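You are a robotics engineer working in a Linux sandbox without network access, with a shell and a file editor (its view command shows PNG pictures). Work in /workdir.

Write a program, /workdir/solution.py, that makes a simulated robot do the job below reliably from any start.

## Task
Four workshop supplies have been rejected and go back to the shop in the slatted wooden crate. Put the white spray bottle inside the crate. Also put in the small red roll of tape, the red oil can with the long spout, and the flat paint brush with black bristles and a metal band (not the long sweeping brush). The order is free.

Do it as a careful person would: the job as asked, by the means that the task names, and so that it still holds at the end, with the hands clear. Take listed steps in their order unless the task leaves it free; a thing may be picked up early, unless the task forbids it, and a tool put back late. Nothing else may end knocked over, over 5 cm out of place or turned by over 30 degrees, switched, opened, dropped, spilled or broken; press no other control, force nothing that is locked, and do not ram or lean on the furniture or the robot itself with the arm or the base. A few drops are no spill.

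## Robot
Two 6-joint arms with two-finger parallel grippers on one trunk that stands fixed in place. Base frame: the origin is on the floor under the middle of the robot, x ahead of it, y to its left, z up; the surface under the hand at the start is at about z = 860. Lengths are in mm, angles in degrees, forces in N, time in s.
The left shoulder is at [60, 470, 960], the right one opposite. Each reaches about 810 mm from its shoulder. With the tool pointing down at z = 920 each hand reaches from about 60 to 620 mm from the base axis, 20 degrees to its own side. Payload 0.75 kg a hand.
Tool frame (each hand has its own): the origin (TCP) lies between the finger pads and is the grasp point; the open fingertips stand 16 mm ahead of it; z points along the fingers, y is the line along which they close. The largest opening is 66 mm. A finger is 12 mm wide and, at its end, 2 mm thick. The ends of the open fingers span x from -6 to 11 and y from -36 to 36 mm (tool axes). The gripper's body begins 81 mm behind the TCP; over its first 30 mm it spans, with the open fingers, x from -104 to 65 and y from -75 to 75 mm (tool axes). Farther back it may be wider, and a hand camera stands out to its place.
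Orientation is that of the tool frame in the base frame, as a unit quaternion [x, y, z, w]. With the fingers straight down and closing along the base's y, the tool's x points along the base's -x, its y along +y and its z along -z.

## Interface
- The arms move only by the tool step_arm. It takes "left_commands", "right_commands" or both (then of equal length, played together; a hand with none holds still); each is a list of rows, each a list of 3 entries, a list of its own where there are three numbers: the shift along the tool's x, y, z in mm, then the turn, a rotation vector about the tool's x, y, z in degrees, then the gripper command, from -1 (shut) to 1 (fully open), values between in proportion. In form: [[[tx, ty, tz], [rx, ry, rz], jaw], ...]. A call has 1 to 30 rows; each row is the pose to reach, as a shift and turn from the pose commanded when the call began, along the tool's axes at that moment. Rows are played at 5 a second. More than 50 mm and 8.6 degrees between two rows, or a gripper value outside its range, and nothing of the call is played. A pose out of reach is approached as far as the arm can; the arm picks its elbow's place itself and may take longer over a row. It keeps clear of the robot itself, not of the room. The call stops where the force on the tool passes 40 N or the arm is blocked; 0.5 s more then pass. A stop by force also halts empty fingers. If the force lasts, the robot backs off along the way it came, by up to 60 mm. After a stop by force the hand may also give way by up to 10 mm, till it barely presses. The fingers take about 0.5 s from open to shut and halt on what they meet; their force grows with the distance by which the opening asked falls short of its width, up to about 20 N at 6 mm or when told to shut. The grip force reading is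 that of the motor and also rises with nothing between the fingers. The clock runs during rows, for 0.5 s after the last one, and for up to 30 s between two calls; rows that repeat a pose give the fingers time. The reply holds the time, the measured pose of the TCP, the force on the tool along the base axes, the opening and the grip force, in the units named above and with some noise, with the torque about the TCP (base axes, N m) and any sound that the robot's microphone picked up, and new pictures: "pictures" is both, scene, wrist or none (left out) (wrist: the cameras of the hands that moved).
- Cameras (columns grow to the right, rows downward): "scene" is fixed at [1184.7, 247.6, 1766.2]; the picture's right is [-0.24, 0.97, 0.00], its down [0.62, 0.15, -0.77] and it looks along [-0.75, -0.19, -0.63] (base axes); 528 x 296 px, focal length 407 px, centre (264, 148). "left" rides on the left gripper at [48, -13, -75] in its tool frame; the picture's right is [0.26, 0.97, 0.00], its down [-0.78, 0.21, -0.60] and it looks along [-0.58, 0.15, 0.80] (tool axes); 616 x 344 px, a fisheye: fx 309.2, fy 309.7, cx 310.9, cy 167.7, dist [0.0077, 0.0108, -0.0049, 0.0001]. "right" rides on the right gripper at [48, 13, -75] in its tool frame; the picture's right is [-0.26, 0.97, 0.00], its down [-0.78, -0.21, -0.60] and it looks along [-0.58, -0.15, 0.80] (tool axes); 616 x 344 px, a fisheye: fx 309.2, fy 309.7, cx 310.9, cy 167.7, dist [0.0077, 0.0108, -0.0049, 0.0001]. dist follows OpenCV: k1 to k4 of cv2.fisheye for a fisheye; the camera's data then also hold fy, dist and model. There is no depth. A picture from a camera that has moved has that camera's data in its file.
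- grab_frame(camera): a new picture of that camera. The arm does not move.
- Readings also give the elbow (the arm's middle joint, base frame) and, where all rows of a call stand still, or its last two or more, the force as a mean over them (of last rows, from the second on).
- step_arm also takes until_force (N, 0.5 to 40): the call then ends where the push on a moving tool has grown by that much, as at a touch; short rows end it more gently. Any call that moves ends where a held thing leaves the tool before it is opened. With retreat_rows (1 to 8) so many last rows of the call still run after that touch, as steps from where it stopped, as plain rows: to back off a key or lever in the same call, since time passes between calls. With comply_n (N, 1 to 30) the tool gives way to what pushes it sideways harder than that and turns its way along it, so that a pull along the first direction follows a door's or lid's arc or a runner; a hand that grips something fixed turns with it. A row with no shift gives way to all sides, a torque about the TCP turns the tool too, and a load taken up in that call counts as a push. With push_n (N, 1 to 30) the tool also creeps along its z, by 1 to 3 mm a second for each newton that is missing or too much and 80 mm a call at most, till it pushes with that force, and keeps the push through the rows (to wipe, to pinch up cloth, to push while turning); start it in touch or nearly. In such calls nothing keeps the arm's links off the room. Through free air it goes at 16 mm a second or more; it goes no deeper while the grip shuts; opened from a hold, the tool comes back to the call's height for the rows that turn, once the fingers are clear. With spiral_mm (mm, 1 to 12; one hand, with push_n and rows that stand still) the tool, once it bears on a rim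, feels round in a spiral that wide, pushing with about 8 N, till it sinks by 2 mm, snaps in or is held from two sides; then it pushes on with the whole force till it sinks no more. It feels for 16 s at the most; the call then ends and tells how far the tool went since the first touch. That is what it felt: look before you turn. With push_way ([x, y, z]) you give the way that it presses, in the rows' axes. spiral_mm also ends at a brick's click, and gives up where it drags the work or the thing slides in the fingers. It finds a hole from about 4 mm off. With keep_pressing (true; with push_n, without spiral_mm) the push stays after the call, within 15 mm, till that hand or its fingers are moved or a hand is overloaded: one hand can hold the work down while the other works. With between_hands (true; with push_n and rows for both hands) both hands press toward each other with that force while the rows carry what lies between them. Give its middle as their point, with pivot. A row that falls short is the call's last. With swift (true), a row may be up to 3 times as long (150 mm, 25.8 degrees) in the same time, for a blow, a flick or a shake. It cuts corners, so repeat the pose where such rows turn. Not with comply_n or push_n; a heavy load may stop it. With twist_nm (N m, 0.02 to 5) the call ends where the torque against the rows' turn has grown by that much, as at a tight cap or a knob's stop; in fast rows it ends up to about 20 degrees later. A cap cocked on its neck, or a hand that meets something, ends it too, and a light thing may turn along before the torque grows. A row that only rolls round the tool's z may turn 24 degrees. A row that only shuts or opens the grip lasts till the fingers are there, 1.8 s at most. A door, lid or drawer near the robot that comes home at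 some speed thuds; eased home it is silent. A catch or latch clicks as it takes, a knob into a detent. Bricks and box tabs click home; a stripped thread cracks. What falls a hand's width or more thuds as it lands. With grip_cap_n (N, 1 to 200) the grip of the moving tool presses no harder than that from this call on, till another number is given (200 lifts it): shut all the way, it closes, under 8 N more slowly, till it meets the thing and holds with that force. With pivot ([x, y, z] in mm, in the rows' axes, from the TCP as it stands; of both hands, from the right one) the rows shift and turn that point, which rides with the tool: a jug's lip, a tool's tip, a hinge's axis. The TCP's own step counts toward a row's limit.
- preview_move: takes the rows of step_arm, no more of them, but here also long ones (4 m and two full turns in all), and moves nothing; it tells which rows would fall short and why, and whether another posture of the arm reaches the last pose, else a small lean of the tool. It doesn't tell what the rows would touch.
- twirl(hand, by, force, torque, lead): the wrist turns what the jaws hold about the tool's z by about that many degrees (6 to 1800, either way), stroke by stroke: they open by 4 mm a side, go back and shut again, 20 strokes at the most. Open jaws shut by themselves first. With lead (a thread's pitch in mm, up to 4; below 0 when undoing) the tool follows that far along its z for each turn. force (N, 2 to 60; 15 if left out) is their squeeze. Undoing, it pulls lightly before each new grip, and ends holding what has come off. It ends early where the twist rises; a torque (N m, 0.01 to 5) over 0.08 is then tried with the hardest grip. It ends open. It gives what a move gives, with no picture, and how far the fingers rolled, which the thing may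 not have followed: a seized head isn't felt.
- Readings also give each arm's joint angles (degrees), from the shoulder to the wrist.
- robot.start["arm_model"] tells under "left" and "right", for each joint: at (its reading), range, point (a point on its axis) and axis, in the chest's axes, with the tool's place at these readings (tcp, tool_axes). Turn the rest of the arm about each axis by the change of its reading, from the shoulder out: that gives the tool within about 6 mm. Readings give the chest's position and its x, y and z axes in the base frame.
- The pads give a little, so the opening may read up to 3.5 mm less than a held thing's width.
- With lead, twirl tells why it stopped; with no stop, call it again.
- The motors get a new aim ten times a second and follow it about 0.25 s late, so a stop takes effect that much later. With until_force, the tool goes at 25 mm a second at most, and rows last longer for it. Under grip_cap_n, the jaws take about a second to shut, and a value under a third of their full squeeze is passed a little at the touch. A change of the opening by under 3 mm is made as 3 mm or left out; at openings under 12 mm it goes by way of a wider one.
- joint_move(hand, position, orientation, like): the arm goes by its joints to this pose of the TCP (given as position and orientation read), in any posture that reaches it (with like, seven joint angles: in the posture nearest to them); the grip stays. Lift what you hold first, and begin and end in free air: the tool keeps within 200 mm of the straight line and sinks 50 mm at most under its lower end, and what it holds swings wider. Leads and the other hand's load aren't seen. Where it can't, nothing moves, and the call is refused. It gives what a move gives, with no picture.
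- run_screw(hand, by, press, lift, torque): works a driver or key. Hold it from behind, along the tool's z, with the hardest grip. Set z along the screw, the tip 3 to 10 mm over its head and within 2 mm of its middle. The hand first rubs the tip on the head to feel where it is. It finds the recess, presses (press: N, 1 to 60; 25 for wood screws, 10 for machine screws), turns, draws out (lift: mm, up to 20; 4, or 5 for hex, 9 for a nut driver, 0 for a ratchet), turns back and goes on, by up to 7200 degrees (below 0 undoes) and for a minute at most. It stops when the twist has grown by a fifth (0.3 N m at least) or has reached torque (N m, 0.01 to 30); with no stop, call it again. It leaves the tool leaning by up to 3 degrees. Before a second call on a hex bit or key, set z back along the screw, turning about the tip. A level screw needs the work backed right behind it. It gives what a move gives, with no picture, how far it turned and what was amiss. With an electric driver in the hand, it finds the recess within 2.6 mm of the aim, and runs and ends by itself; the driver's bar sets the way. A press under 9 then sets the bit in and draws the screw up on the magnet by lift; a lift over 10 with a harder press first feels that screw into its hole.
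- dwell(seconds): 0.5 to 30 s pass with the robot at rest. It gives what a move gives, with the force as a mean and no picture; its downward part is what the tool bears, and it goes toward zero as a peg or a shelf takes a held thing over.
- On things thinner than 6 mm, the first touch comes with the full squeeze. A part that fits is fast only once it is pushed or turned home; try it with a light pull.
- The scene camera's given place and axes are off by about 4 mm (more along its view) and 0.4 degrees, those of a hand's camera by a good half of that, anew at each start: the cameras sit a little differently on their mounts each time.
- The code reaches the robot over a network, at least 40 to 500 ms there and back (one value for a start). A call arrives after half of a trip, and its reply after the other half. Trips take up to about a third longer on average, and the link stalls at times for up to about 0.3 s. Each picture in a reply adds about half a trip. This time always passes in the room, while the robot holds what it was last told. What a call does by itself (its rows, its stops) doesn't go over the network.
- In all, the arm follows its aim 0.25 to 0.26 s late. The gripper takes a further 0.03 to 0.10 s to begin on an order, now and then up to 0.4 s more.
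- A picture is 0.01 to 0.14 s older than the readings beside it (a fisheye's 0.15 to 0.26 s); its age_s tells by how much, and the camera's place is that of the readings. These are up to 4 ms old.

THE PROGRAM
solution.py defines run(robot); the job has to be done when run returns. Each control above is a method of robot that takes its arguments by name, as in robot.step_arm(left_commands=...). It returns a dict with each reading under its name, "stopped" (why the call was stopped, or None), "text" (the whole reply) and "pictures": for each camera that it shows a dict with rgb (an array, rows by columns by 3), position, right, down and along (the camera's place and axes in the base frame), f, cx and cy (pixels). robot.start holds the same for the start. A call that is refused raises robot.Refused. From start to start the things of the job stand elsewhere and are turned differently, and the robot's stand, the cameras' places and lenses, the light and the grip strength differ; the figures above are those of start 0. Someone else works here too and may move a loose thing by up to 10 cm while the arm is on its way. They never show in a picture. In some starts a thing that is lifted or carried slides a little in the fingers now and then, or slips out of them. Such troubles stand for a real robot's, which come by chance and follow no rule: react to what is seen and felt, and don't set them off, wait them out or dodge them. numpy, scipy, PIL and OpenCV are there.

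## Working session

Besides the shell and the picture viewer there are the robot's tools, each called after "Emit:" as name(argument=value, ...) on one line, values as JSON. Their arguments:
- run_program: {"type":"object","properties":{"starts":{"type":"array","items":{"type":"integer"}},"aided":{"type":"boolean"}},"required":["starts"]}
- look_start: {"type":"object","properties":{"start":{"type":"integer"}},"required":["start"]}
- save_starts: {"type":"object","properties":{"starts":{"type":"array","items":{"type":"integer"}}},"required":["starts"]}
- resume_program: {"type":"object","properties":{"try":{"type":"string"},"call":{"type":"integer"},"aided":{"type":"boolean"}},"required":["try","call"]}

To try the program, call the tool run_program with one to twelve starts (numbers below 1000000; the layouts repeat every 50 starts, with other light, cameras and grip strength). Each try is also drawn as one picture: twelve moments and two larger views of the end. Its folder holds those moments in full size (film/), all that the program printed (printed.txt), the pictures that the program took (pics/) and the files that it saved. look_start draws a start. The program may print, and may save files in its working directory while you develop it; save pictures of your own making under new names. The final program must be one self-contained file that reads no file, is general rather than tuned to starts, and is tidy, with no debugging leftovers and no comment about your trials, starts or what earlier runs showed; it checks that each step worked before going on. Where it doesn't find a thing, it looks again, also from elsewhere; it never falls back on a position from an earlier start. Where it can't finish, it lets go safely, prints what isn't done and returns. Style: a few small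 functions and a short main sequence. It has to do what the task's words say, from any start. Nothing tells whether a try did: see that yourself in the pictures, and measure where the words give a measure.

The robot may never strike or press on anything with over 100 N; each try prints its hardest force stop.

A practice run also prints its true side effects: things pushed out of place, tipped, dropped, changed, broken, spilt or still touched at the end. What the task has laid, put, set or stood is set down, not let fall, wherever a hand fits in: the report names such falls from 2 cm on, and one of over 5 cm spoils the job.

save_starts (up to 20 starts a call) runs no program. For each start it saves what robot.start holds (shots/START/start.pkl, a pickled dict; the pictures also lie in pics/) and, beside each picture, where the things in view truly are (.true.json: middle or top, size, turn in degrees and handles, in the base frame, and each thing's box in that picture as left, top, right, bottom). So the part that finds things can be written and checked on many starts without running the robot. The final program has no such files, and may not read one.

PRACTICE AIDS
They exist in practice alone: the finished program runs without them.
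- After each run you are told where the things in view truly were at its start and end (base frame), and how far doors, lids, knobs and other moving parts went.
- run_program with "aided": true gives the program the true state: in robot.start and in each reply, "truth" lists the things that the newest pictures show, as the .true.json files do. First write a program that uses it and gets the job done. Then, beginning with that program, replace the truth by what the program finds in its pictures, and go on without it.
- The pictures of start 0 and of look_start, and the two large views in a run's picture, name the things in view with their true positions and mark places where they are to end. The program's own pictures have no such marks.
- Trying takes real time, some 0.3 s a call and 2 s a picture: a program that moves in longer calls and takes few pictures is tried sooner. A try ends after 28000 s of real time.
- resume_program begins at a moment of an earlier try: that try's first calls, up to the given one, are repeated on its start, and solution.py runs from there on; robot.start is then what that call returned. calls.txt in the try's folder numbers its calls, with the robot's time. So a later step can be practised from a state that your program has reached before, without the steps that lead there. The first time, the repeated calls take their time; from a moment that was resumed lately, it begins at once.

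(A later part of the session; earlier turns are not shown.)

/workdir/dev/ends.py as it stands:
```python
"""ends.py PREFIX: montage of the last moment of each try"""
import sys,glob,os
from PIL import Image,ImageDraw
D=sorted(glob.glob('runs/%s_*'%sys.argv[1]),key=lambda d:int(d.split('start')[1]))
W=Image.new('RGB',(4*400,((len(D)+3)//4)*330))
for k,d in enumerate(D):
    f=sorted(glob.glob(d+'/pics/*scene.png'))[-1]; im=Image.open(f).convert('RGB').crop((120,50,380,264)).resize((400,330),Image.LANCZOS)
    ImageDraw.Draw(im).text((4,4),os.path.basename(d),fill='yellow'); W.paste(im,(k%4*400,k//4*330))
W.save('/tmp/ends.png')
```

View /tmp/ends.png

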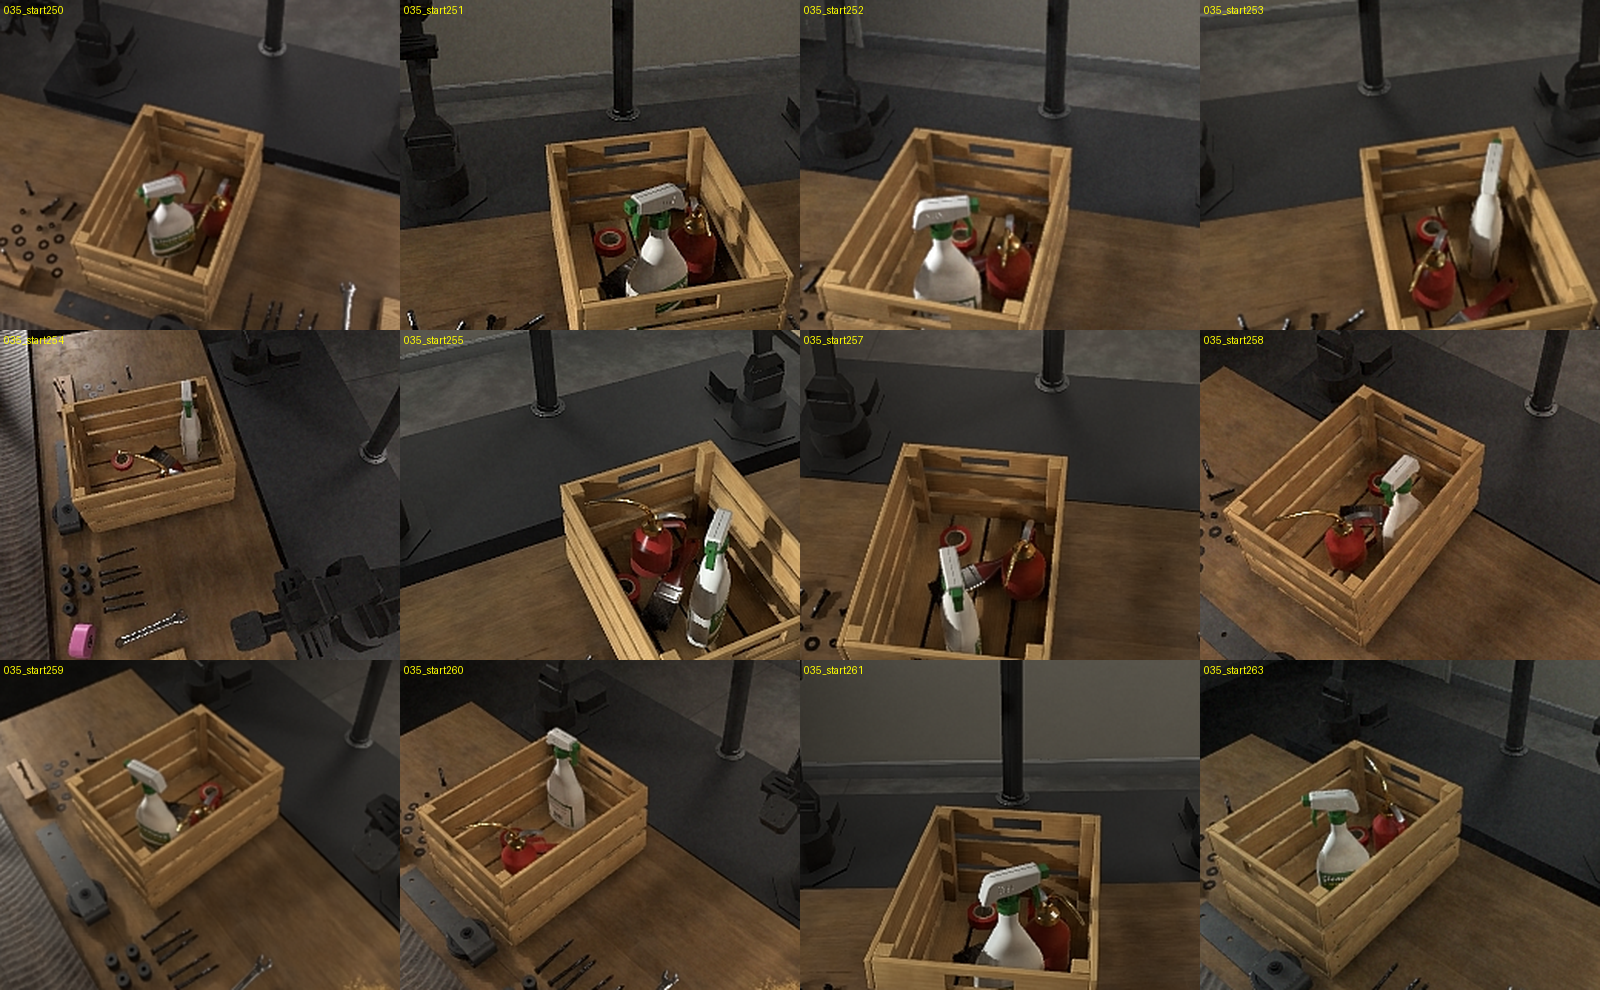

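Emit:
run_program(starts=[264,265,266,267,268,270,271,273,274,276,277,278])

```text
start 264: the program ran to its end; ended at 633 s after 249 calls; force stops 0; side effects: none; picture: runs/036_start264/film.png
truly, at the start (base frame, mm): spray bottle middle [421.0, -429.0, 995.0], turned -94.0 degrees; wooden crate middle [470.0, -40.0, 965.0], turned -180.0 degrees; insulating tape middle [311.0, -337.0, 869.0], turned -163.0 degrees; oil can middle [410.0, 183.0, 953.0], turned 11.0 degrees; paint brush middle [350.0, 312.0, 868.0], turned -8.0 degrees; spray bottle trigger middle [423.0, -392.0, 1085.0], turned to -0.0 degrees (shut 0.0, open 20.0); hex bolt middle [482.0, -438.0, 888.0], turned -163.0 degrees; hex bolt middle [503.0, -321.0, 866.0], turned 83.0 degrees; pine test block middle [535.0, 600.0, 879.0], turned -177.0 degrees; 9/16 inch spanner middle [565.0, 395.0, 864.0], turned -172.0 degrees; hex nut middle [551.0, -344.0, 864.0], turned -134.0 degrees; hex nut middle [568.0, -369.0, 864.0], turned -157.0 degrees; hex bolt middle [502.0, -254.0, 866.0], turned -143.0 degrees; sanding block middle [630.0, 560.0, 875.0], turned -94.0 degrees; flat washer middle [629.0, -438.0, 861.0], turned -180.0 degrees; flat washer middle [604.0, -339.0, 861.0], turned -136.0 degrees
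truly, at the end (base frame, mm): spray bottle middle [473.0, 44.0, 1007.0], turned -10.0 degrees; wooden crate middle [470.0, -40.0, 965.0], turned -180.0 degrees; insulating tape middle [346.0, -92.0, 881.0], turned 126.0 degrees; oil can middle [552.0, -52.0, 965.0], turned 147.0 degrees; paint brush middle [414.0, -32.0, 880.0], turned -53.0 degrees; hex bolt middle [482.0, -438.0, 888.0], turned -163.0 degrees; hex bolt middle [502.0, -373.0, 866.0], turned -109.0 degrees; hex nut middle [538.0, -432.0, 864.0], turned 180.0 degrees; hex bolt middle [503.0, -321.0, 866.0], turned 83.0 degrees; pine test block middle [535.0, 600.0, 879.0], turned -177.0 degrees; 9/16 inch spanner middle [565.0, 395.0, 864.0], turned -172.0 degrees; hex nut middle [551.0, -344.0, 864.0], turned -134.0 degrees; hex nut middle [568.0, -369.0, 864.0], turned -157.0 degrees; hex bolt middle [502.0, -254.0, 866.0], turned -143.0 degrees; flat washer middle [586.0, -422.0, 861.0], turned -169.0 degrees
truly, parts that move: spray bottle trigger turns from 0 (shut) to 20 (open) degrees: -0 at the start, -0 to -0 on the way, -0 at the end; hanger wheel turns from 0 (shut) to 360 (open) degrees: 0 at the start, 0 to 0 on the way, 0 at the end
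The paint brush is in the crate.
The roll of tape is in the crate.
The oil can is in the crate.
The spray bottle is in the crate.

start 265: the program ran to its end; ended at 616 s after 284 calls; force stops 0; side effects: none; picture: runs/036_start265/film.png
truly, at the start (base frame, mm): spray bottle middle [311.0, -207.0, 995.0], turned 169.0 degrees; wooden crate middle [470.0, 60.0, 965.0], turned -180.0 degrees; insulating tape middle [348.0, -445.0, 869.0], turned 147.0 degrees; oil can middle [415.0, 334.0, 953.0], turned 1.0 degrees; paint brush middle [302.0, 550.0, 868.0], turned -113.0 degrees; spray bottle trigger middle [347.0, -215.0, 1085.0], turned to -0.0 degrees (shut 0.0, open 20.0); hex bolt middle [482.0, -338.0, 888.0], turned -163.0 degrees; 9/16 inch spanner middle [565.0, 495.0, 864.0], turned -172.0 degrees; hex bolt middle [502.0, -273.0, 866.0], turned -109.0 degrees; pine test block middle [535.0, 700.0, 879.0], turned -177.0 degrees; hex bolt middle [503.0, -221.0, 866.0], turned 83.0 degrees; flat washer middle [586.0, -322.0, 861.0], turned -169.0 degrees; lag screw middle [618.0, 427.0, 866.0], turned -93.0 degrees; lag screw middle [618.0, 397.0, 866.0], turned -91.0 degrees; hex nut middle [551.0, -244.0, 864.0], turned -134.0 degrees
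truly, at the end (base frame, mm): spray bottle middle [329.0, 59.0, 1007.0], turned -92.0 degrees; wooden crate middle [470.0, 60.0, 965.0], turned 180.0 degrees; insulating tape middle [383.0, 0.0, 881.0], turned -155.0 degrees; oil can middle [587.0, 49.0, 965.0], turned 123.0 degrees; paint brush middle [437.0, 62.0, 880.0], turned -39.0 degrees; spray bottle trigger middle [331.0, 96.0, 1097.0], turned to -0.0 degrees (shut 0.0, open 20.0); hex bolt middle [482.0, -338.0, 888.0], turned -163.0 degrees; 9/16 inch spanner middle [565.0, 495.0, 864.0], turned -172.0 degrees; hex bolt middle [502.0, -273.0, 866.0], turned -109.0 degrees
truly, parts that move: spray bottle trigger turns from 0 (shut) to 20 (open) degrees: -0 at the start, -0 to -0 on the way, -0 at the end; hanger wheel turns from 0 (shut) to 360 (open) degrees: 0 at the start, 0 to 0 on the way, 0 at the end
The paint brush is in the crate.
The roll of tape is in the crate.
The oil can is in the crate.
The spray bottle is in the crate.

start 266: the program ran to its end; ended at 451 s after 213 calls; force stops 0; side effects: none; picture: runs/036_start266/film.png
truly, at the start (base frame, mm): spray bottle middle [374.0, -335.0, 995.0], turned 68.0 degrees; wooden crate middle [410.0, -7.0, 965.0], turned -2.0 degrees; insulating tape middle [407.0, -533.0, 869.0], turned -132.0 degrees; oil can middle [440.0, 220.0, 953.0], turned -180.0 degrees; paint brush middle [332.0, 412.0, 868.0], turned -95.0 degrees; hex bolt middle [482.0, -438.0, 888.0], turned -163.0 degrees; hex bolt middle [502.0, -373.0, 866.0], turned -109.0 degrees; hex nut middle [538.0, -432.0, 864.0], turned 180.0 degrees; hex bolt middle [503.0, -321.0, 866.0], turned 83.0 degrees; pine test block middle [535.0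, 600.0, 879.0], turned -177.0 degrees; 9/16 inch spanner middle [565.0, 395.0, 864.0], turned -172.0 degrees; hex nut middle [551.0, -344.0, 864.0], turned -134.0 degrees; hex nut middle [568.0, -369.0, 864.0], turned -157.0 degrees; flat washer middle [586.0, -422.0, 861.0], turned -169.0 degrees; flat washer middle [578.0, -311.0, 861.0], turned -125.0 degrees; flat washer middle [614.0, -397.0, 861.0], turned -158.0 degrees
truly, at the end (base frame, mm): spray bottle middle [488.0, 2.0, 1007.0], turned 129.0 degrees; wooden crate middle [410.0, -7.0, 965.0], turned -2.0 degrees; insulating tape middle [286.0, -55.0, 881.0], turned 178.0 degrees; oil can middle [386.0, 67.0, 965.0], turned -163.0 degrees; paint brush middle [357.0, -6.0, 880.0], turned -36.0 degrees; hex bolt middle [482.0, -438.0, 888.0], turned -163.0 degrees; hex bolt middle [502.0, -373.0, 866.0], turned -109.0 degrees; pine test block middle [535.0, 600.0, 879.0], turned -177.0 degrees; hex nut middle [538.0, -432.0, 864.0], turned 180.0 degrees; 9/16 inch spanner middle [565.0, 395.0, 864.0], turned -172.0 degrees; hex nut middle [551.0, -344.0, 864.0], turned -134.0 degrees; hex nut middle [568.0, -369.0, 864.0], turned -157.0 degrees
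truly, parts that move: spray bottle trigger turns from 0 (shut) to 20 (open) degrees: -0 at the start, -0 to -0 on the way, -0 at the end; hanger wheel turns from 0 (shut) to 360 (open) degrees: 0 at the start, 0 to 0 on the way, 0 at the end
The paint brush is in the crate.
The roll of tape is in the crate.
The oil can is in the crate.
The spray bottle is in the crate.

start 267: the program ran to its end; ended at 658 s after 317 calls; force stops 0; side effects: none; picture: runs/036_start267/film.png
truly, at the start (base frame, mm): spray bottle middle [427.0, -330.0, 995.0], turned 124.0 degrees; wooden crate middle [520.0, -90.0, 965.0], turned -180.0 degrees; insulating tape middle [496.0, -582.0, 869.0], turned 144.0 degrees; oil can middle [442.0, 128.0, 953.0], turned 174.0 degrees; paint brush middle [380.0, 350.0, 868.0], turned -134.0 degrees; hex bolt middle [532.0, -488.0, 888.0], turned -163.0 degrees; hex bolt middle [552.0, -423.0, 866.0], turned -109.0 degrees; hex bolt middle [553.0, -371.0, 866.0], turned 83.0 degrees; pine test block middle [585.0, 550.0, 879.0], turned -177.0 degrees; safety goggles middle [370.0, 790.0, 897.0], turned -80.0 degrees; hex nut middle [588.0, -482.0, 864.0], turned 180.0 degrees; hex bolt middle [552.0, -304.0, 866.0], turned -143.0 degrees; hex nut middle [601.0, -394.0, 864.0], turned -134.0 degrees; hex nut middle [618.0, -419.0, 864.0], turned -157.0 degrees; 9/16 inch spanner middle [615.0, 345.0, 864.0], turned -172.0 degrees; flat washer middle [636.0, -472.0, 861.0], turned -169.0 degrees
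truly, at the end (base frame, mm): spray bottle middle [573.0, -108.0, 1007.0], turned 113.0 degrees; wooden crate middle [520.0, -88.0, 965.0], turned 180.0 degrees; insulating tape middle [396.0, -131.0, 881.0], turned 12.0 degrees; oil can middle [507.0, -11.0, 965.0], turned 150.0 degrees; paint brush middle [448.0, -68.0, 880.0], turned -54.0 degrees; hex bolt middle [532.0, -488.0, 888.0], turned -163.0 degrees; hex bolt middle [552.0, -423.0, 866.0], turned -109.0 degrees; hex bolt middle [553.0, -371.0, 866.0], turned 83.0 degrees; safety goggles middle [370.0, 790.0, 897.0], turned -80.0 degrees; pine test block middle [585.0, 550.0, 879.0], turned -177.0 degrees; hex nut middle [588.0, -482.0, 864.0], turned 180.0 degrees
truly, parts that move: spray bottle trigger turns from 0 (shut) to 20 (open) degrees: -0 at the start, -0 to -0 on the way, -0 at the end; hanger wheel turns from 0 (shut) to 360 (open) degrees: 0 at the start, 0 to 0 on the way, 0 at the end
The paint brush is in the crate.
The roll of tape is in the crate.
The oil can is in the crate.
The spray bottle is in the crate.

start 268: the program ran to its end; ended at 480 s after 214 calls; force stops 0; side effects: none; picture: runs/036_start268/film.png
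truly, at the start (base frame, mm): spray bottle middle [336.0, -300.0, 995.0], turned 130.0 degrees; wooden crate middle [462.0, -65.0, 965.0], turned 177.0 degrees; insulating tape middle [366.0, -538.0, 869.0], turned -26.0 degrees; oil can middle [423.0, 168.0, 953.0], turned 166.0 degrees; paint brush middle [332.0, 359.0, 868.0], turned -115.0 degrees; spray bottle trigger middle [359.0, -328.0, 1085.0], turned to -0.0 degrees (shut 0.0, open 20.0); hex bolt middle [482.0, -488.0, 888.0], turned -163.0 degrees; hex bolt middle [502.0, -423.0, 866.0], turned -109.0 degrees; hex bolt middle [503.0, -371.0, 866.0], turned 83.0 degrees; pine test block middle [535.0, 550.0, 879.0], turned -177.0 degrees; hex nut middle [538.0, -482.0, 864.0], turned 180.0 degrees; hex nut middle [551.0, -394.0, 864.0], turned -134.0 degrees; hex nut middle [568.0, -419.0, 864.0], turned -157.0 degrees; 9/16 inch spanner middle [565.0, 345.0, 864.0], turned -172.0 degrees; flat washer middle [586.0, -472.0, 861.0], turned -169.0 degrees; safety goggles middle [320.0, 790.0, 897.0], turned -80.0 degrees
truly, at the end (base frame, mm): spray bottle middle [457.0, 21.0, 1007.0], turned 175.0 degrees; wooden crate middle [462.0, -65.0, 965.0], turned 177.0 degrees; insulating tape middle [337.0, -105.0, 881.0], turned -127.0 degrees; oil can middle [526.0, -69.0, 965.0], turned 151.0 degrees; paint brush middle [403.0, -52.0, 880.0], turned -57.0 degrees; hex bolt middle [482.0, -488.0, 888.0], turned -163.0 degrees; hex bolt middle [502.0, -423.0, 866.0], turned -109.0 degrees; hex bolt middle [503.0, -371.0, 866.0], turned 83.0 degrees; hex nut middle [538.0, -482.0, 864.0], turned 180.0 degrees; pine test block middle [535.0, 550.0, 879.0], turned -177.0 degrees; hex nut middle [551.0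, -394.0, 864.0], turned -134.0 degrees; hex nut middle [568.0, -419.0, 864.0], turned -157.0 degrees; flat washer middle [586.0, -472.0, 861.0], turned -169.0 degrees
truly, parts that move: spray bottle trigger turns from 0 (shut) to 20 (open) degrees: -0 at the start, -0 to -0 on the way, -0 at the end; hanger wheel turns from 0 (shut) to 360 (open) degrees: 0 at the start, 0 to 0 on the way, 0 at the end
The paint brush is in the crate.
The roll of tape is in the crate.
The oil can is in the crate.
The spray bottle is in the crate.

start 270: the program ran to its end; ended at 526 s after 213 calls; force stops 0; side effects: none; picture: runs/036_start270/film.png
truly, at the start (base frame, mm): spray bottle middle [383.0, -262.0, 995.0], turned 115.0 degrees; wooden crate middle [351.0, 29.0, 965.0], turned -174.0 degrees; insulating tape middle [275.0, -346.0, 869.0], turned 78.0 degrees; oil can middle [413.0, 301.0, 953.0], turned 164.0 degrees; paint brush middle [322.0, 458.0, 868.0], turned -12.0 degrees; spray bottle trigger middle [399.0, -295.0, 1085.0], turned to -0.0 degrees (shut 0.0, open 20.0); hex bolt middle [482.0, -388.0, 888.0], turned -163.0 degrees; hex nut middle [538.0, -382.0, 864.0], turned 180.0 degrees; 9/16 inch spanner middle [565.0, 445.0, 864.0], turned -172.0 degrees; pine test block middle [535.0, 650.0, 879.0], turned -177.0 degrees; flat washer middle [586.0, -372.0, 861.0], turned -169.0 degrees; hex bolt middle [502.0, -204.0, 866.0], turned -143.0 degrees; lag screw middle [618.0, 377.0, 866.0], turned -93.0 degrees; flat washer middle [614.0, -347.0, 861.0], turned -158.0 degrees; flat washer middle [629.0, -388.0, 861.0], turned -180.0 degrees
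truly, at the end (base frame, mm): spray bottle middle [306.0, 67.0, 1007.0], turned 164.0 degrees; wooden crate middle [351.0, 29.0, 965.0], turned -175.0 degrees; insulating tape middle [237.0, -29.0, 881.0], turned -170.0 degrees; oil can middle [395.0, -35.0, 965.0], turned 162.0 degrees; paint brush middle [442.0, 35.0, 880.0], turned -57.0 degrees; hex bolt middle [482.0, -388.0, 888.0], turned -163.0 degrees; hex nut middle [538.0, -382.0, 864.0], turned 180.0 degrees; 9/16 inch spanner middle [565.0, 445.0, 864.0], turned -172.0 degrees; spray bottle trigger middle [341.0, 57.0, 1097.0], turned to -0.0 degrees (shut 0.0, open 20.0); pine test block middle [535.0, 650.0, 879.0], turned -177.0 degrees
truly, parts that move: spray bottle trigger turns from 0 (shut) to 20 (open) degrees: -0 at the start, -0 to -0 on the way, -0 at the end; hanger wheel turns from 0 (shut) to 360 (open) degrees: 0 at the start, 0 to 0 on the way, 0 at the end
The paint brush is in the crate.
The roll of tape is in the crate.
The oil can is in the crate.
The spray bottle is in the crate.

start 271: the program ran to its end; ended at 536 s after 247 calls; force stops 0; side effects: none; picture: runs/036_start271/film.png
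truly, at the start (base frame, mm): spray bottle middle [348.0, -166.0, 995.0], turned -50.0 degrees; wooden crate middle [470.0, 60.0, 965.0], turned -180.0 degrees; insulating tape middle [306.0, -311.0, 869.0], turned -28.0 degrees; oil can middle [321.0, 287.0, 953.0], turned -14.0 degrees; paint brush middle [383.0, 498.0, 868.0], turned 98.0 degrees; spray bottle trigger middle [325.0, -138.0, 1085.0], turned to -0.0 degrees (shut 0.0, open 20.0); hex bolt middle [482.0, -338.0, 888.0], turned -163.0 degrees; 9/16 inch spanner middle [565.0, 495.0, 864.0], turned -172.0 degrees; hex nut middle [538.0, -332.0, 864.0], turned 180.0 degrees; hex bolt middle [503.0, -221.0, 866.0], turned 83.0 degrees; pine test block middle [535.0, 700.0, 879.0], turned -177.0 degrees; flat washer middle [586.0, -322.0, 861.0], turned -169.0 degrees; lag screw middle [618.0, 427.0, 866.0], turned -93.0 degrees; lag screw middle [618.0, 397.0, 866.0], turned -91.0 degrees
truly, at the end (base frame, mm): spray bottle middle [479.0, 118.0, 1007.0], turned -37.0 degrees; wooden crate middle [470.0, 60.0, 965.0], turned 180.0 degrees; insulating tape middle [390.0, -1.0, 881.0], turned -21.0 degrees; oil can middle [336.0, 62.0, 965.0], turned -117.0 degrees; paint brush middle [436.0, 65.0, 880.0], turned -43.0 degrees; spray bottle trigger middle [450.0, 140.0, 1097.0], turned to -0.0 degrees (shut 0.0, open 20.0); hex bolt middle [482.0, -338.0, 888.0], turned -163.0 degrees; 9/16 inch spanner middle [565.0, 495.0, 864.0], turned -172.0 degrees; hex nut middle [538.0, -332.0, 864.0], turned 180.0 degrees
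truly, parts that move: spray bottle trigger turns from 0 (shut) to 20 (open) degrees: -0 at the start, -0 to -0 on the way, -0 at the end; hanger wheel turns from 0 (shut) to 360 (open) degrees: 0 at the start, 0 to 0 on the way, 0 at the end
Setback: the oil can is not in the fingers
The paint brush is in the crate.
The roll of tape is in the crate.
The oil can is in the crate.
The spray bottle is in the crate.

start 273: the program ran to its end; ended at 572 s after 250 calls; force stops 1, the hardest at 40 N; side effects: none; picture: runs/036_start273/film.png
truly, at the start (base frame, mm): spray bottle middle [413.0, -187.0, 995.0], turned 98.0 degrees; wooden crate middle [470.0, 60.0, 965.0], turned -180.0 degrees; insulating tape middle [332.0, -375.0, 869.0], turned 147.0 degrees; oil can middle [415.0, 316.0, 953.0], turned -27.0 degrees; paint brush middle [321.0, 513.0, 868.0], turned -40.0 degrees; spray bottle trigger middle [418.0, -224.0, 1085.0], turned to -0.0 degrees (shut 0.0, open 20.0); hex bolt middle [482.0, -338.0, 888.0], turned -163.0 degrees; 9/16 inch spanner middle [565.0, 495.0, 864.0], turned -172.0 degrees; hex bolt middle [502.0, -273.0, 866.0], turned -109.0 degrees; pine test block middle [535.0, 700.0, 879.0], turned -177.0 degrees; hex bolt middle [503.0, -221.0, 866.0], turned 83.0 degrees; lag screw middle [618.0, 427.0, 866.0], turned -93.0 degrees; lag screw middle [618.0, 397.0, 866.0], turned -91.0 degrees
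truly, at the end (base frame, mm): spray bottle middle [428.0, 127.0, 1007.0], turned 162.0 degrees; wooden crate middle [470.0, 60.0, 965.0], turned 180.0 degrees; insulating tape middle [381.0, -2.0, 881.0], turned 160.0 degrees; oil can middle [562.0, 109.0, 965.0], turned -151.0 degrees; paint brush middle [444.0, 44.0, 880.0], turned -21.0 degrees; hex bolt middle [482.0, -338.0, 888.0], turned -163.0 degrees; spray bottle trigger middle [463.0, 116.0, 1097.0], turned to -0.0 degrees (shut 0.0, open 20.0); 9/16 inch spanner middle [565.0, 495.0, 864.0], turned -172.0 degrees; hex nut middle [538.0, -332.0, 864.0], turned 180.0 degrees; hex bolt middle [502.0, -273.0, 866.0], turned -109.0 degrees
truly, parts that move: spray bottle trigger turns from 0 (shut) to 20 (open) degrees: -0 at the start, -0 to -0 on the way, -0 at the end; hanger wheel turns from 0 (shut) to 360 (open) degrees: 0 at the start, 0 to 0 on the way, 0 at the end
The paint brush is in the crate.
The roll of tape is in the crate.
The oil can is in the crate.
The spray bottle is in the crate.

start 274: the program ran to its end; ended at 453 s after 212 calls; force stops 0; side effects: none; picture: runs/036_start274/film.png
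truly, at the start (base frame, mm): spray bottle middle [292.0, -264.0, 995.0], turned 5.0 degrees; wooden crate middle [384.0, -12.0, 965.0], turned 3.0 degrees; insulating tape middle [413.0, -494.0, 869.0], turned 102.0 degrees; oil can middle [400.0, 218.0, 953.0], turned -179.0 degrees; paint brush middle [317.0, 439.0, 868.0], turned -58.0 degrees; spray bottle trigger middle [255.0, -268.0, 1085.0], turned to -0.0 degrees (shut 0.0, open 20.0); hex bolt middle [482.0, -438.0, 888.0], turned -163.0 degrees; hex bolt middle [502.0, -373.0, 866.0], turned -109.0 degrees; hex nut middle [538.0, -432.0, 864.0], turned 180.0 degrees; hex bolt middle [503.0, -321.0, 866.0], turned 83.0 degrees; pine test block middle [535.0, 600.0, 879.0], turned -177.0 degrees; 9/16 inch spanner middle [565.0, 395.0, 864.0], turned -172.0 degrees; hex nut middle [551.0, -344.0, 864.0], turned -134.0 degrees; hex nut middle [568.0, -369.0, 864.0], turned -157.0 degrees; hex bolt middle [502.0, -254.0, 866.0], turned -143.0 degrees; flat washer middle [586.0, -422.0, 861.0], turned -169.0 degrees
truly, at the end (base frame, mm): spray bottle middle [487.0, 51.0, 1007.0], turned -64.0 degrees; wooden crate middle [384.0, -12.0, 965.0], turned 3.0 degrees; insulating tape middle [273.0, -68.0, 881.0], turned 28.0 degrees; oil can middle [407.0, -62.0, 965.0], turned 148.0 degrees; paint brush middle [327.0, 41.0, 880.0], turned 23.0 degrees; hex bolt middle [482.0, -438.0, 888.0], turned -163.0 degrees; hex bolt middle [502.0, -373.0, 866.0], turned -109.0 degrees; hex nut middle [538.0, -432.0, 864.0], turned 180.0 degrees; pine test block middle [535.0, 600.0, 879.0], turned -177.0 degrees; hex bolt middle [503.0, -321.0, 866.0], turned 83.0 degrees; 9/16 inch spanner middle [565.0,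 395.0, 864.0], turned -172.0 degrees; spray bottle trigger middle [471.0, 84.0, 1097.0], turned to -0.0 degrees (shut 0.0, open 20.0); hex nut middle [551.0, -344.0, 864.0], turned -134.0 degrees; hex nut middle [568.0, -369.0, 864.0], turned -157.0 degrees; flat washer middle [586.0, -422.0, 861.0], turned -169.0 degrees; hex bolt middle [502.0, -254.0, 866.0], turned -143.0 degrees
truly, parts that move: spray bottle trigger turns from 0 (shut) to 20 (open) degrees: -0 at the start, -0 to -0 on the way, -0 at the end; hanger wheel turns from 0 (shut) to 360 (open) degrees: 0 at the start, 0 to 0 on the way, 0 at the end
The paint brush is in the crate.
The roll of tape is in the crate.
The oil can is in the crate.
The spray bottle is in the crate.

start 276: the program ran to its end; ended at 682 s after 318 calls; force stops 0; side effects: none; picture: runs/036_start276/film.png
truly, at the start (base frame, mm): spray bottle middle [313.0, -394.0, 995.0], turned 1.0 degrees; wooden crate middle [470.0, -90.0, 965.0], turned -180.0 degrees; insulating tape middle [396.0, -531.0, 869.0], turned 26.0 degrees; oil can middle [419.0, 156.0, 953.0], turned -14.0 degrees; paint brush middle [404.0, 357.0, 868.0], turned -95.0 degrees; spray bottle trigger middle [276.0, -395.0, 1085.0], turned to -0.0 degrees (shut 0.0, open 20.0); hex bolt middle [482.0, -488.0, 888.0], turned -163.0 degrees; hex bolt middle [502.0, -423.0, 866.0], turned -109.0 degrees; hex bolt middle [503.0, -371.0, 866.0], turned 83.0 degrees; pine test block middle [535.0, 550.0, 879.0], turned -177.0 degrees; hex nut middle [538.0, -482.0, 864.0], turned 180.0 degrees; hex nut middle [551.0, -394.0, 864.0], turned -134.0 degrees; hex nut middle [568.0, -419.0, 864.0], turned -157.0 degrees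; safety goggles middle [320.0, 790.0, 897.0], turned -80.0 degrees; 9/16 inch spanner middle [565.0, 345.0, 864.0], turned -172.0 degrees; flat washer middle [586.0, -472.0, 861.0], turned -169.0 degrees
truly, at the end (base frame, mm): spray bottle middle [527.0, -82.0, 1007.0], turned -63.0 degrees; wooden crate middle [470.0, -90.0, 965.0], turned 180.0 degrees; insulating tape middle [348.0, -129.0, 881.0], turned -151.0 degrees; oil can middle [447.0, -3.0, 965.0], turned 172.0 degrees; paint brush middle [408.0, -76.0, 880.0], turned -50.0 degrees; hex bolt middle [482.0, -488.0, 888.0], turned -163.0 degrees; hex bolt middle [502.0, -423.0, 866.0], turned -109.0 degrees; hex bolt middle [503.0, -371.0, 866.0], turned 83.0 degrees; pine test block middle [535.0, 550.0, 879.0], turned -177.0 degrees; hex nut middle [538.0, -482.0, 864.0], turned 180.0 degrees; hex nut middle [551.0, -394.0, 864.0], turned -134.0 degrees; hex nut middle [568.0, -419.0, 864.0], turned -157.0 degrees; safety goggles middle [320.0, 790.0, 897.0], turned -80.0 degrees; 9/16 inch spanner middle [565.0, 345.0, 864.0], turned -172.0 degrees; flat washer middle [586.0, -472.0, 861.0], turned -169.0 degrees
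truly, parts that move: spray bottle trigger turns from 0 (shut) to 20 (open) degrees: -0 at the start, -0 to -0 on the way, -0 at the end; hanger wheel turns from 0 (shut) to 360 (open) degrees: 0 at the start, 0 to 0 on the way, 0 at the end
The paint brush is in the crate.
The roll of tape is in the crate.
The oil can is in the crate.
The spray bottle is in the crate.

start 277: the program ran to its end; ended at 484 s after 213 calls; force stops 0; side effects: none; picture: runs/036_start277/film.png
truly, at the start (base frame, mm): spray bottle middle [287.0, -370.0, 995.0], turned -23.0 degrees; wooden crate middle [470.0, -40.0, 965.0], turned -180.0 degrees; insulating tape middle [419.0, -445.0, 869.0], turned -157.0 degrees; oil can middle [496.0, 235.0, 953.0], turned 90.0 degrees; paint brush middle [299.0, 373.0, 868.0], turned 85.0 degrees; spray bottle trigger middle [253.0, -356.0, 1085.0], turned to -0.0 degrees (shut 0.0, open 20.0); hex bolt middle [482.0, -438.0, 888.0], turned -163.0 degrees; hex bolt middle [502.0, -373.0, 866.0], turned -109.0 degrees; hex nut middle [538.0, -432.0, 864.0], turned 180.0 degrees; hex bolt middle [503.0, -321.0, 866.0], turned 83.0 degrees; pine test block middle [535.0, 600.0, 879.0], turned -177.0 degrees; 9/16 inch spanner middle [565.0, 395.0, 864.0], turned -172.0 degrees; hex nut middle [551.0, -344.0, 864.0], turned -134.0 degrees; hex nut middle [568.0, -369.0, 864.0], turned -157.0 degrees; hex bolt middle [502.0, -254.0, 866.0], turned -143.0 degrees; flat washer middle [586.0, -422.0, 861.0], turned -169.0 degrees
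truly, at the end (base frame, mm): spray bottle middle [439.0, 53.0, 1007.0], turned -20.0 degrees; wooden crate middle [470.0, -40.0, 965.0], turned 180.0 degrees; insulating tape middle [345.0, -77.0, 881.0], turned -5.0 degrees; oil can middle [543.0, -59.0, 965.0], turned 132.0 degrees; paint brush middle [410.0, -30.0, 880.0], turned -54.0 degrees; hex bolt middle [482.0, -438.0, 888.0], turned -163.0 degrees; hex bolt middle [502.0, -373.0, 866.0], turned -109.0 degrees; hex nut middle [538.0, -432.0, 864.0], turned 180.0 degrees; pine test block middle [535.0, 600.0, 879.0], turned -177.0 degrees; hex bolt middle [503.0, -321.0, 866.0], turned 83.0 degrees; 9/16 inch spanner middle [565.0, 395.0, 864.0], turned -172.0 degrees; spray bottle trigger middle [405.0, 65.0, 1097.0], turned to -0.0 degrees (shut 0.0, open 20.0); hex nut middle [551.0, -344.0, 864.0], turned -134.0 degrees; hex nut middle [568.0, -369.0, 864.0], turned -157.0 degrees; hex bolt middle [502.0, -254.0, 866.0], turned -143.0 degrees; flat washer middle [586.0, -422.0, 861.0], turned -169.0 degrees
truly, parts that move: spray bottle trigger turns from 0 (shut) to 20 (open) degrees: -0 at the start, -0 to -0 on the way, -0 at the end; hanger wheel turns from 0 (shut) to 360 (open) degrees: 0 at the start, 0 to 0 on the way, 0 at the end
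The paint brush is in the crate.
The roll of tape is in the crate.
The oil can is in the crate.
The spray bottle is in the crate.

start 278: the program ran to its end; ended at 538 s after 282 calls; force stops 0; side effects: none; picture: runs/036_start278/film.png
truly, at the start (base frame, mm): spray bottle middle [319.0, -242.0, 995.0], turned -106.0 degrees; wooden crate middle [363.0, 47.0, 965.0], turned 0.0 degrees; insulating tape middle [362.0, -435.0, 869.0], turned -80.0 degrees; oil can middle [440.0, 270.0, 953.0], turned -180.0 degrees; paint brush middle [378.0, 469.0, 868.0], turned 76.0 degrees; spray bottle trigger middle [329.0, -206.0, 1085.0], turned to -0.0 degrees (shut 0.0, open 20.0); hex bolt middle [482.0, -388.0, 888.0], turned -163.0 degrees; hex bolt middle [502.0, -323.0, 866.0], turned -109.0 degrees; hex nut middle [538.0, -382.0, 864.0], turned 180.0 degrees; 9/16 inch spanner middle [565.0, 445.0, 864.0], turned -172.0 degrees; hex bolt middle [503.0, -271.0, 866.0], turned 83.0 degrees; pine test block middle [535.0, 650.0, 879.0], turned -177.0 degrees; flat washer middle [586.0, -372.0, 861.0], turned -169.0 degrees; hex nut middle [551.0, -294.0, 864.0], turned -134.0 degrees; hex nut middle [568.0, -319.0, 864.0], turned -157.0 degrees; hex bolt middle [502.0, -204.0, 866.0], turned -143.0 degrees
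truly, at the end (base frame, mm): spray bottle middle [312.0, 93.0, 1007.0], turned -121.0 degrees; wooden crate middle [363.0, 47.0, 965.0], turned 0.0 degrees; insulating tape middle [240.0, -6.0, 881.0], turned -110.0 degrees; oil can middle [392.0, -13.0, 965.0], turned 169.0 degrees; paint brush middle [440.0, 47.0, 880.0], turned -58.0 degrees; spray bottle trigger middle [331.0, 124.0, 1097.0], turned to -0.0 degrees (shut 0.0, open 20.0); hex bolt middle [482.0, -388.0, 888.0], turned -163.0 degrees; hex bolt middle [502.0, -323.0, 866.0], turned -109.0 degrees; hex nut middle [538.0, -382.0, 864.0], turned 180.0 degrees; 9/16 inch spanner middle [565.0, 445.0, 864.0], turned -172.0 degrees; pine test block middle [535.0, 650.0, 879.0], turned -177.0 degrees; hex bolt middle [503.0, -271.0, 866.0], turned 83.0 degrees
truly, parts that move: spray bottle trigger turns from 0 (shut) to 20 (open) degrees: -0 at the start, -0 to -0 on the way, -0 at the end; hanger wheel turns from 0 (shut) to 360 (open) degrees: 0 at the start, 0 to 0 on the way, 0 at the end
The paint brush is in the crate.
The roll of tape is in the crate.
The oil can is in the crate.
The spray bottle is in the crate.
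```

```bash
cd /workdir && cmp solution.py /tmp/solution_035.py && echo same && wc -l solution.py && python -m py_compile solution.py && python dev/ends.py 036; grep -n "open(\|pickle\|\.save\|imwrite\|truth" solution.py | head
```

```text
same
1225 solution.py
```

View /tmp/ends.png

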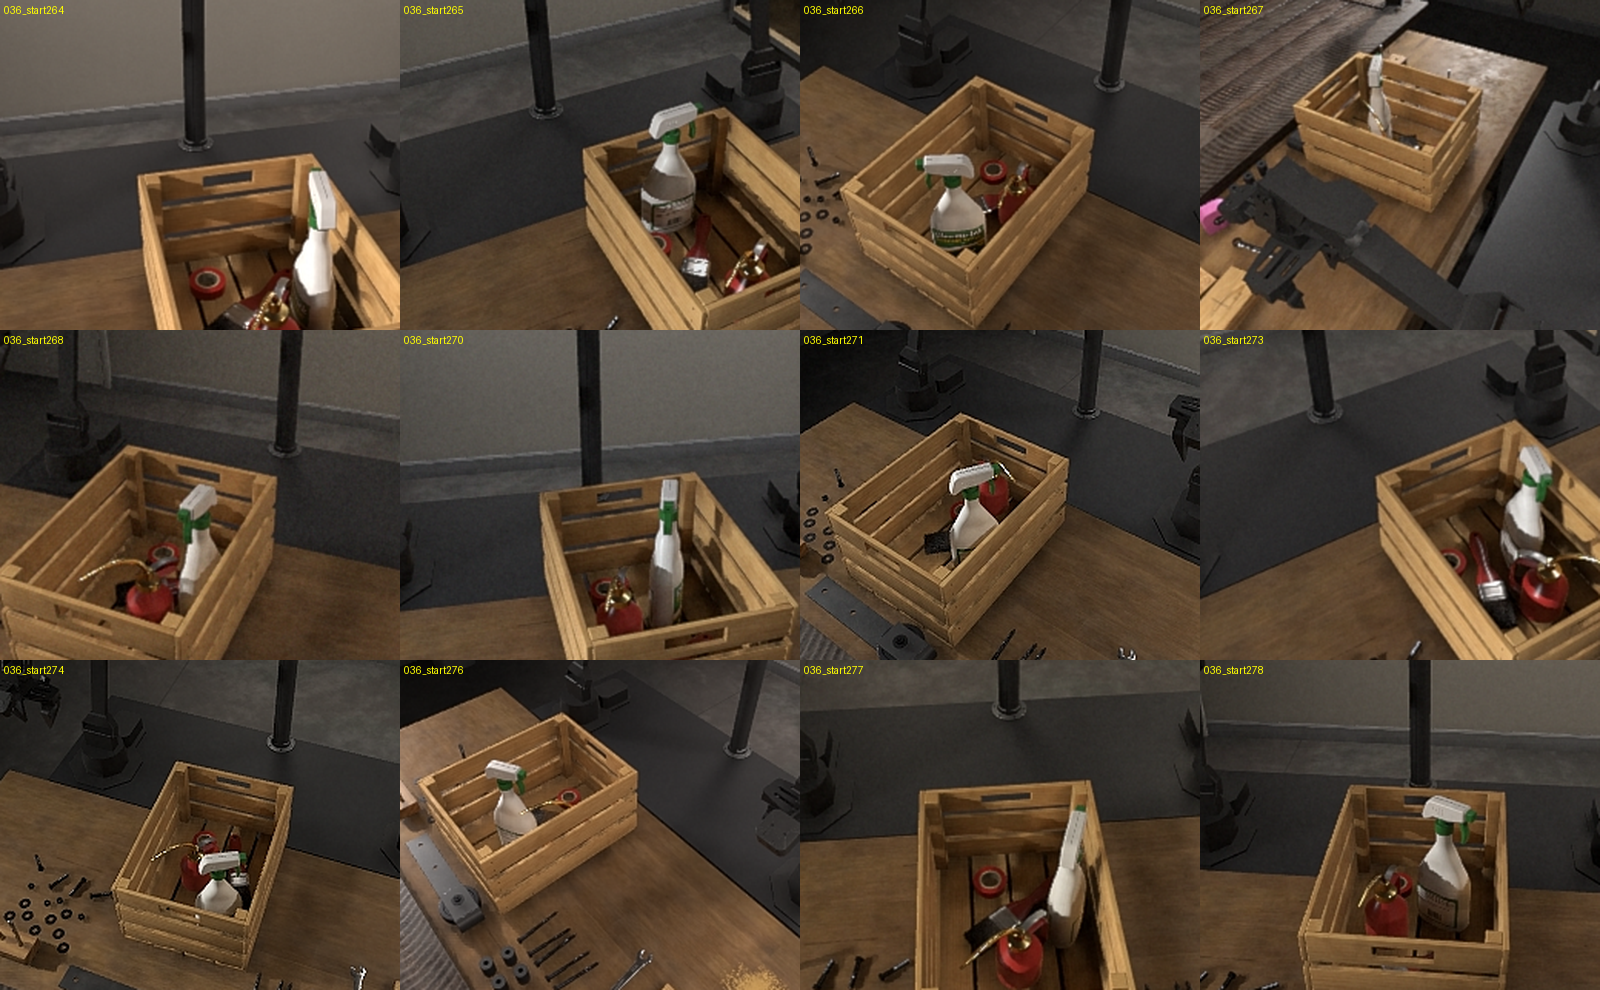

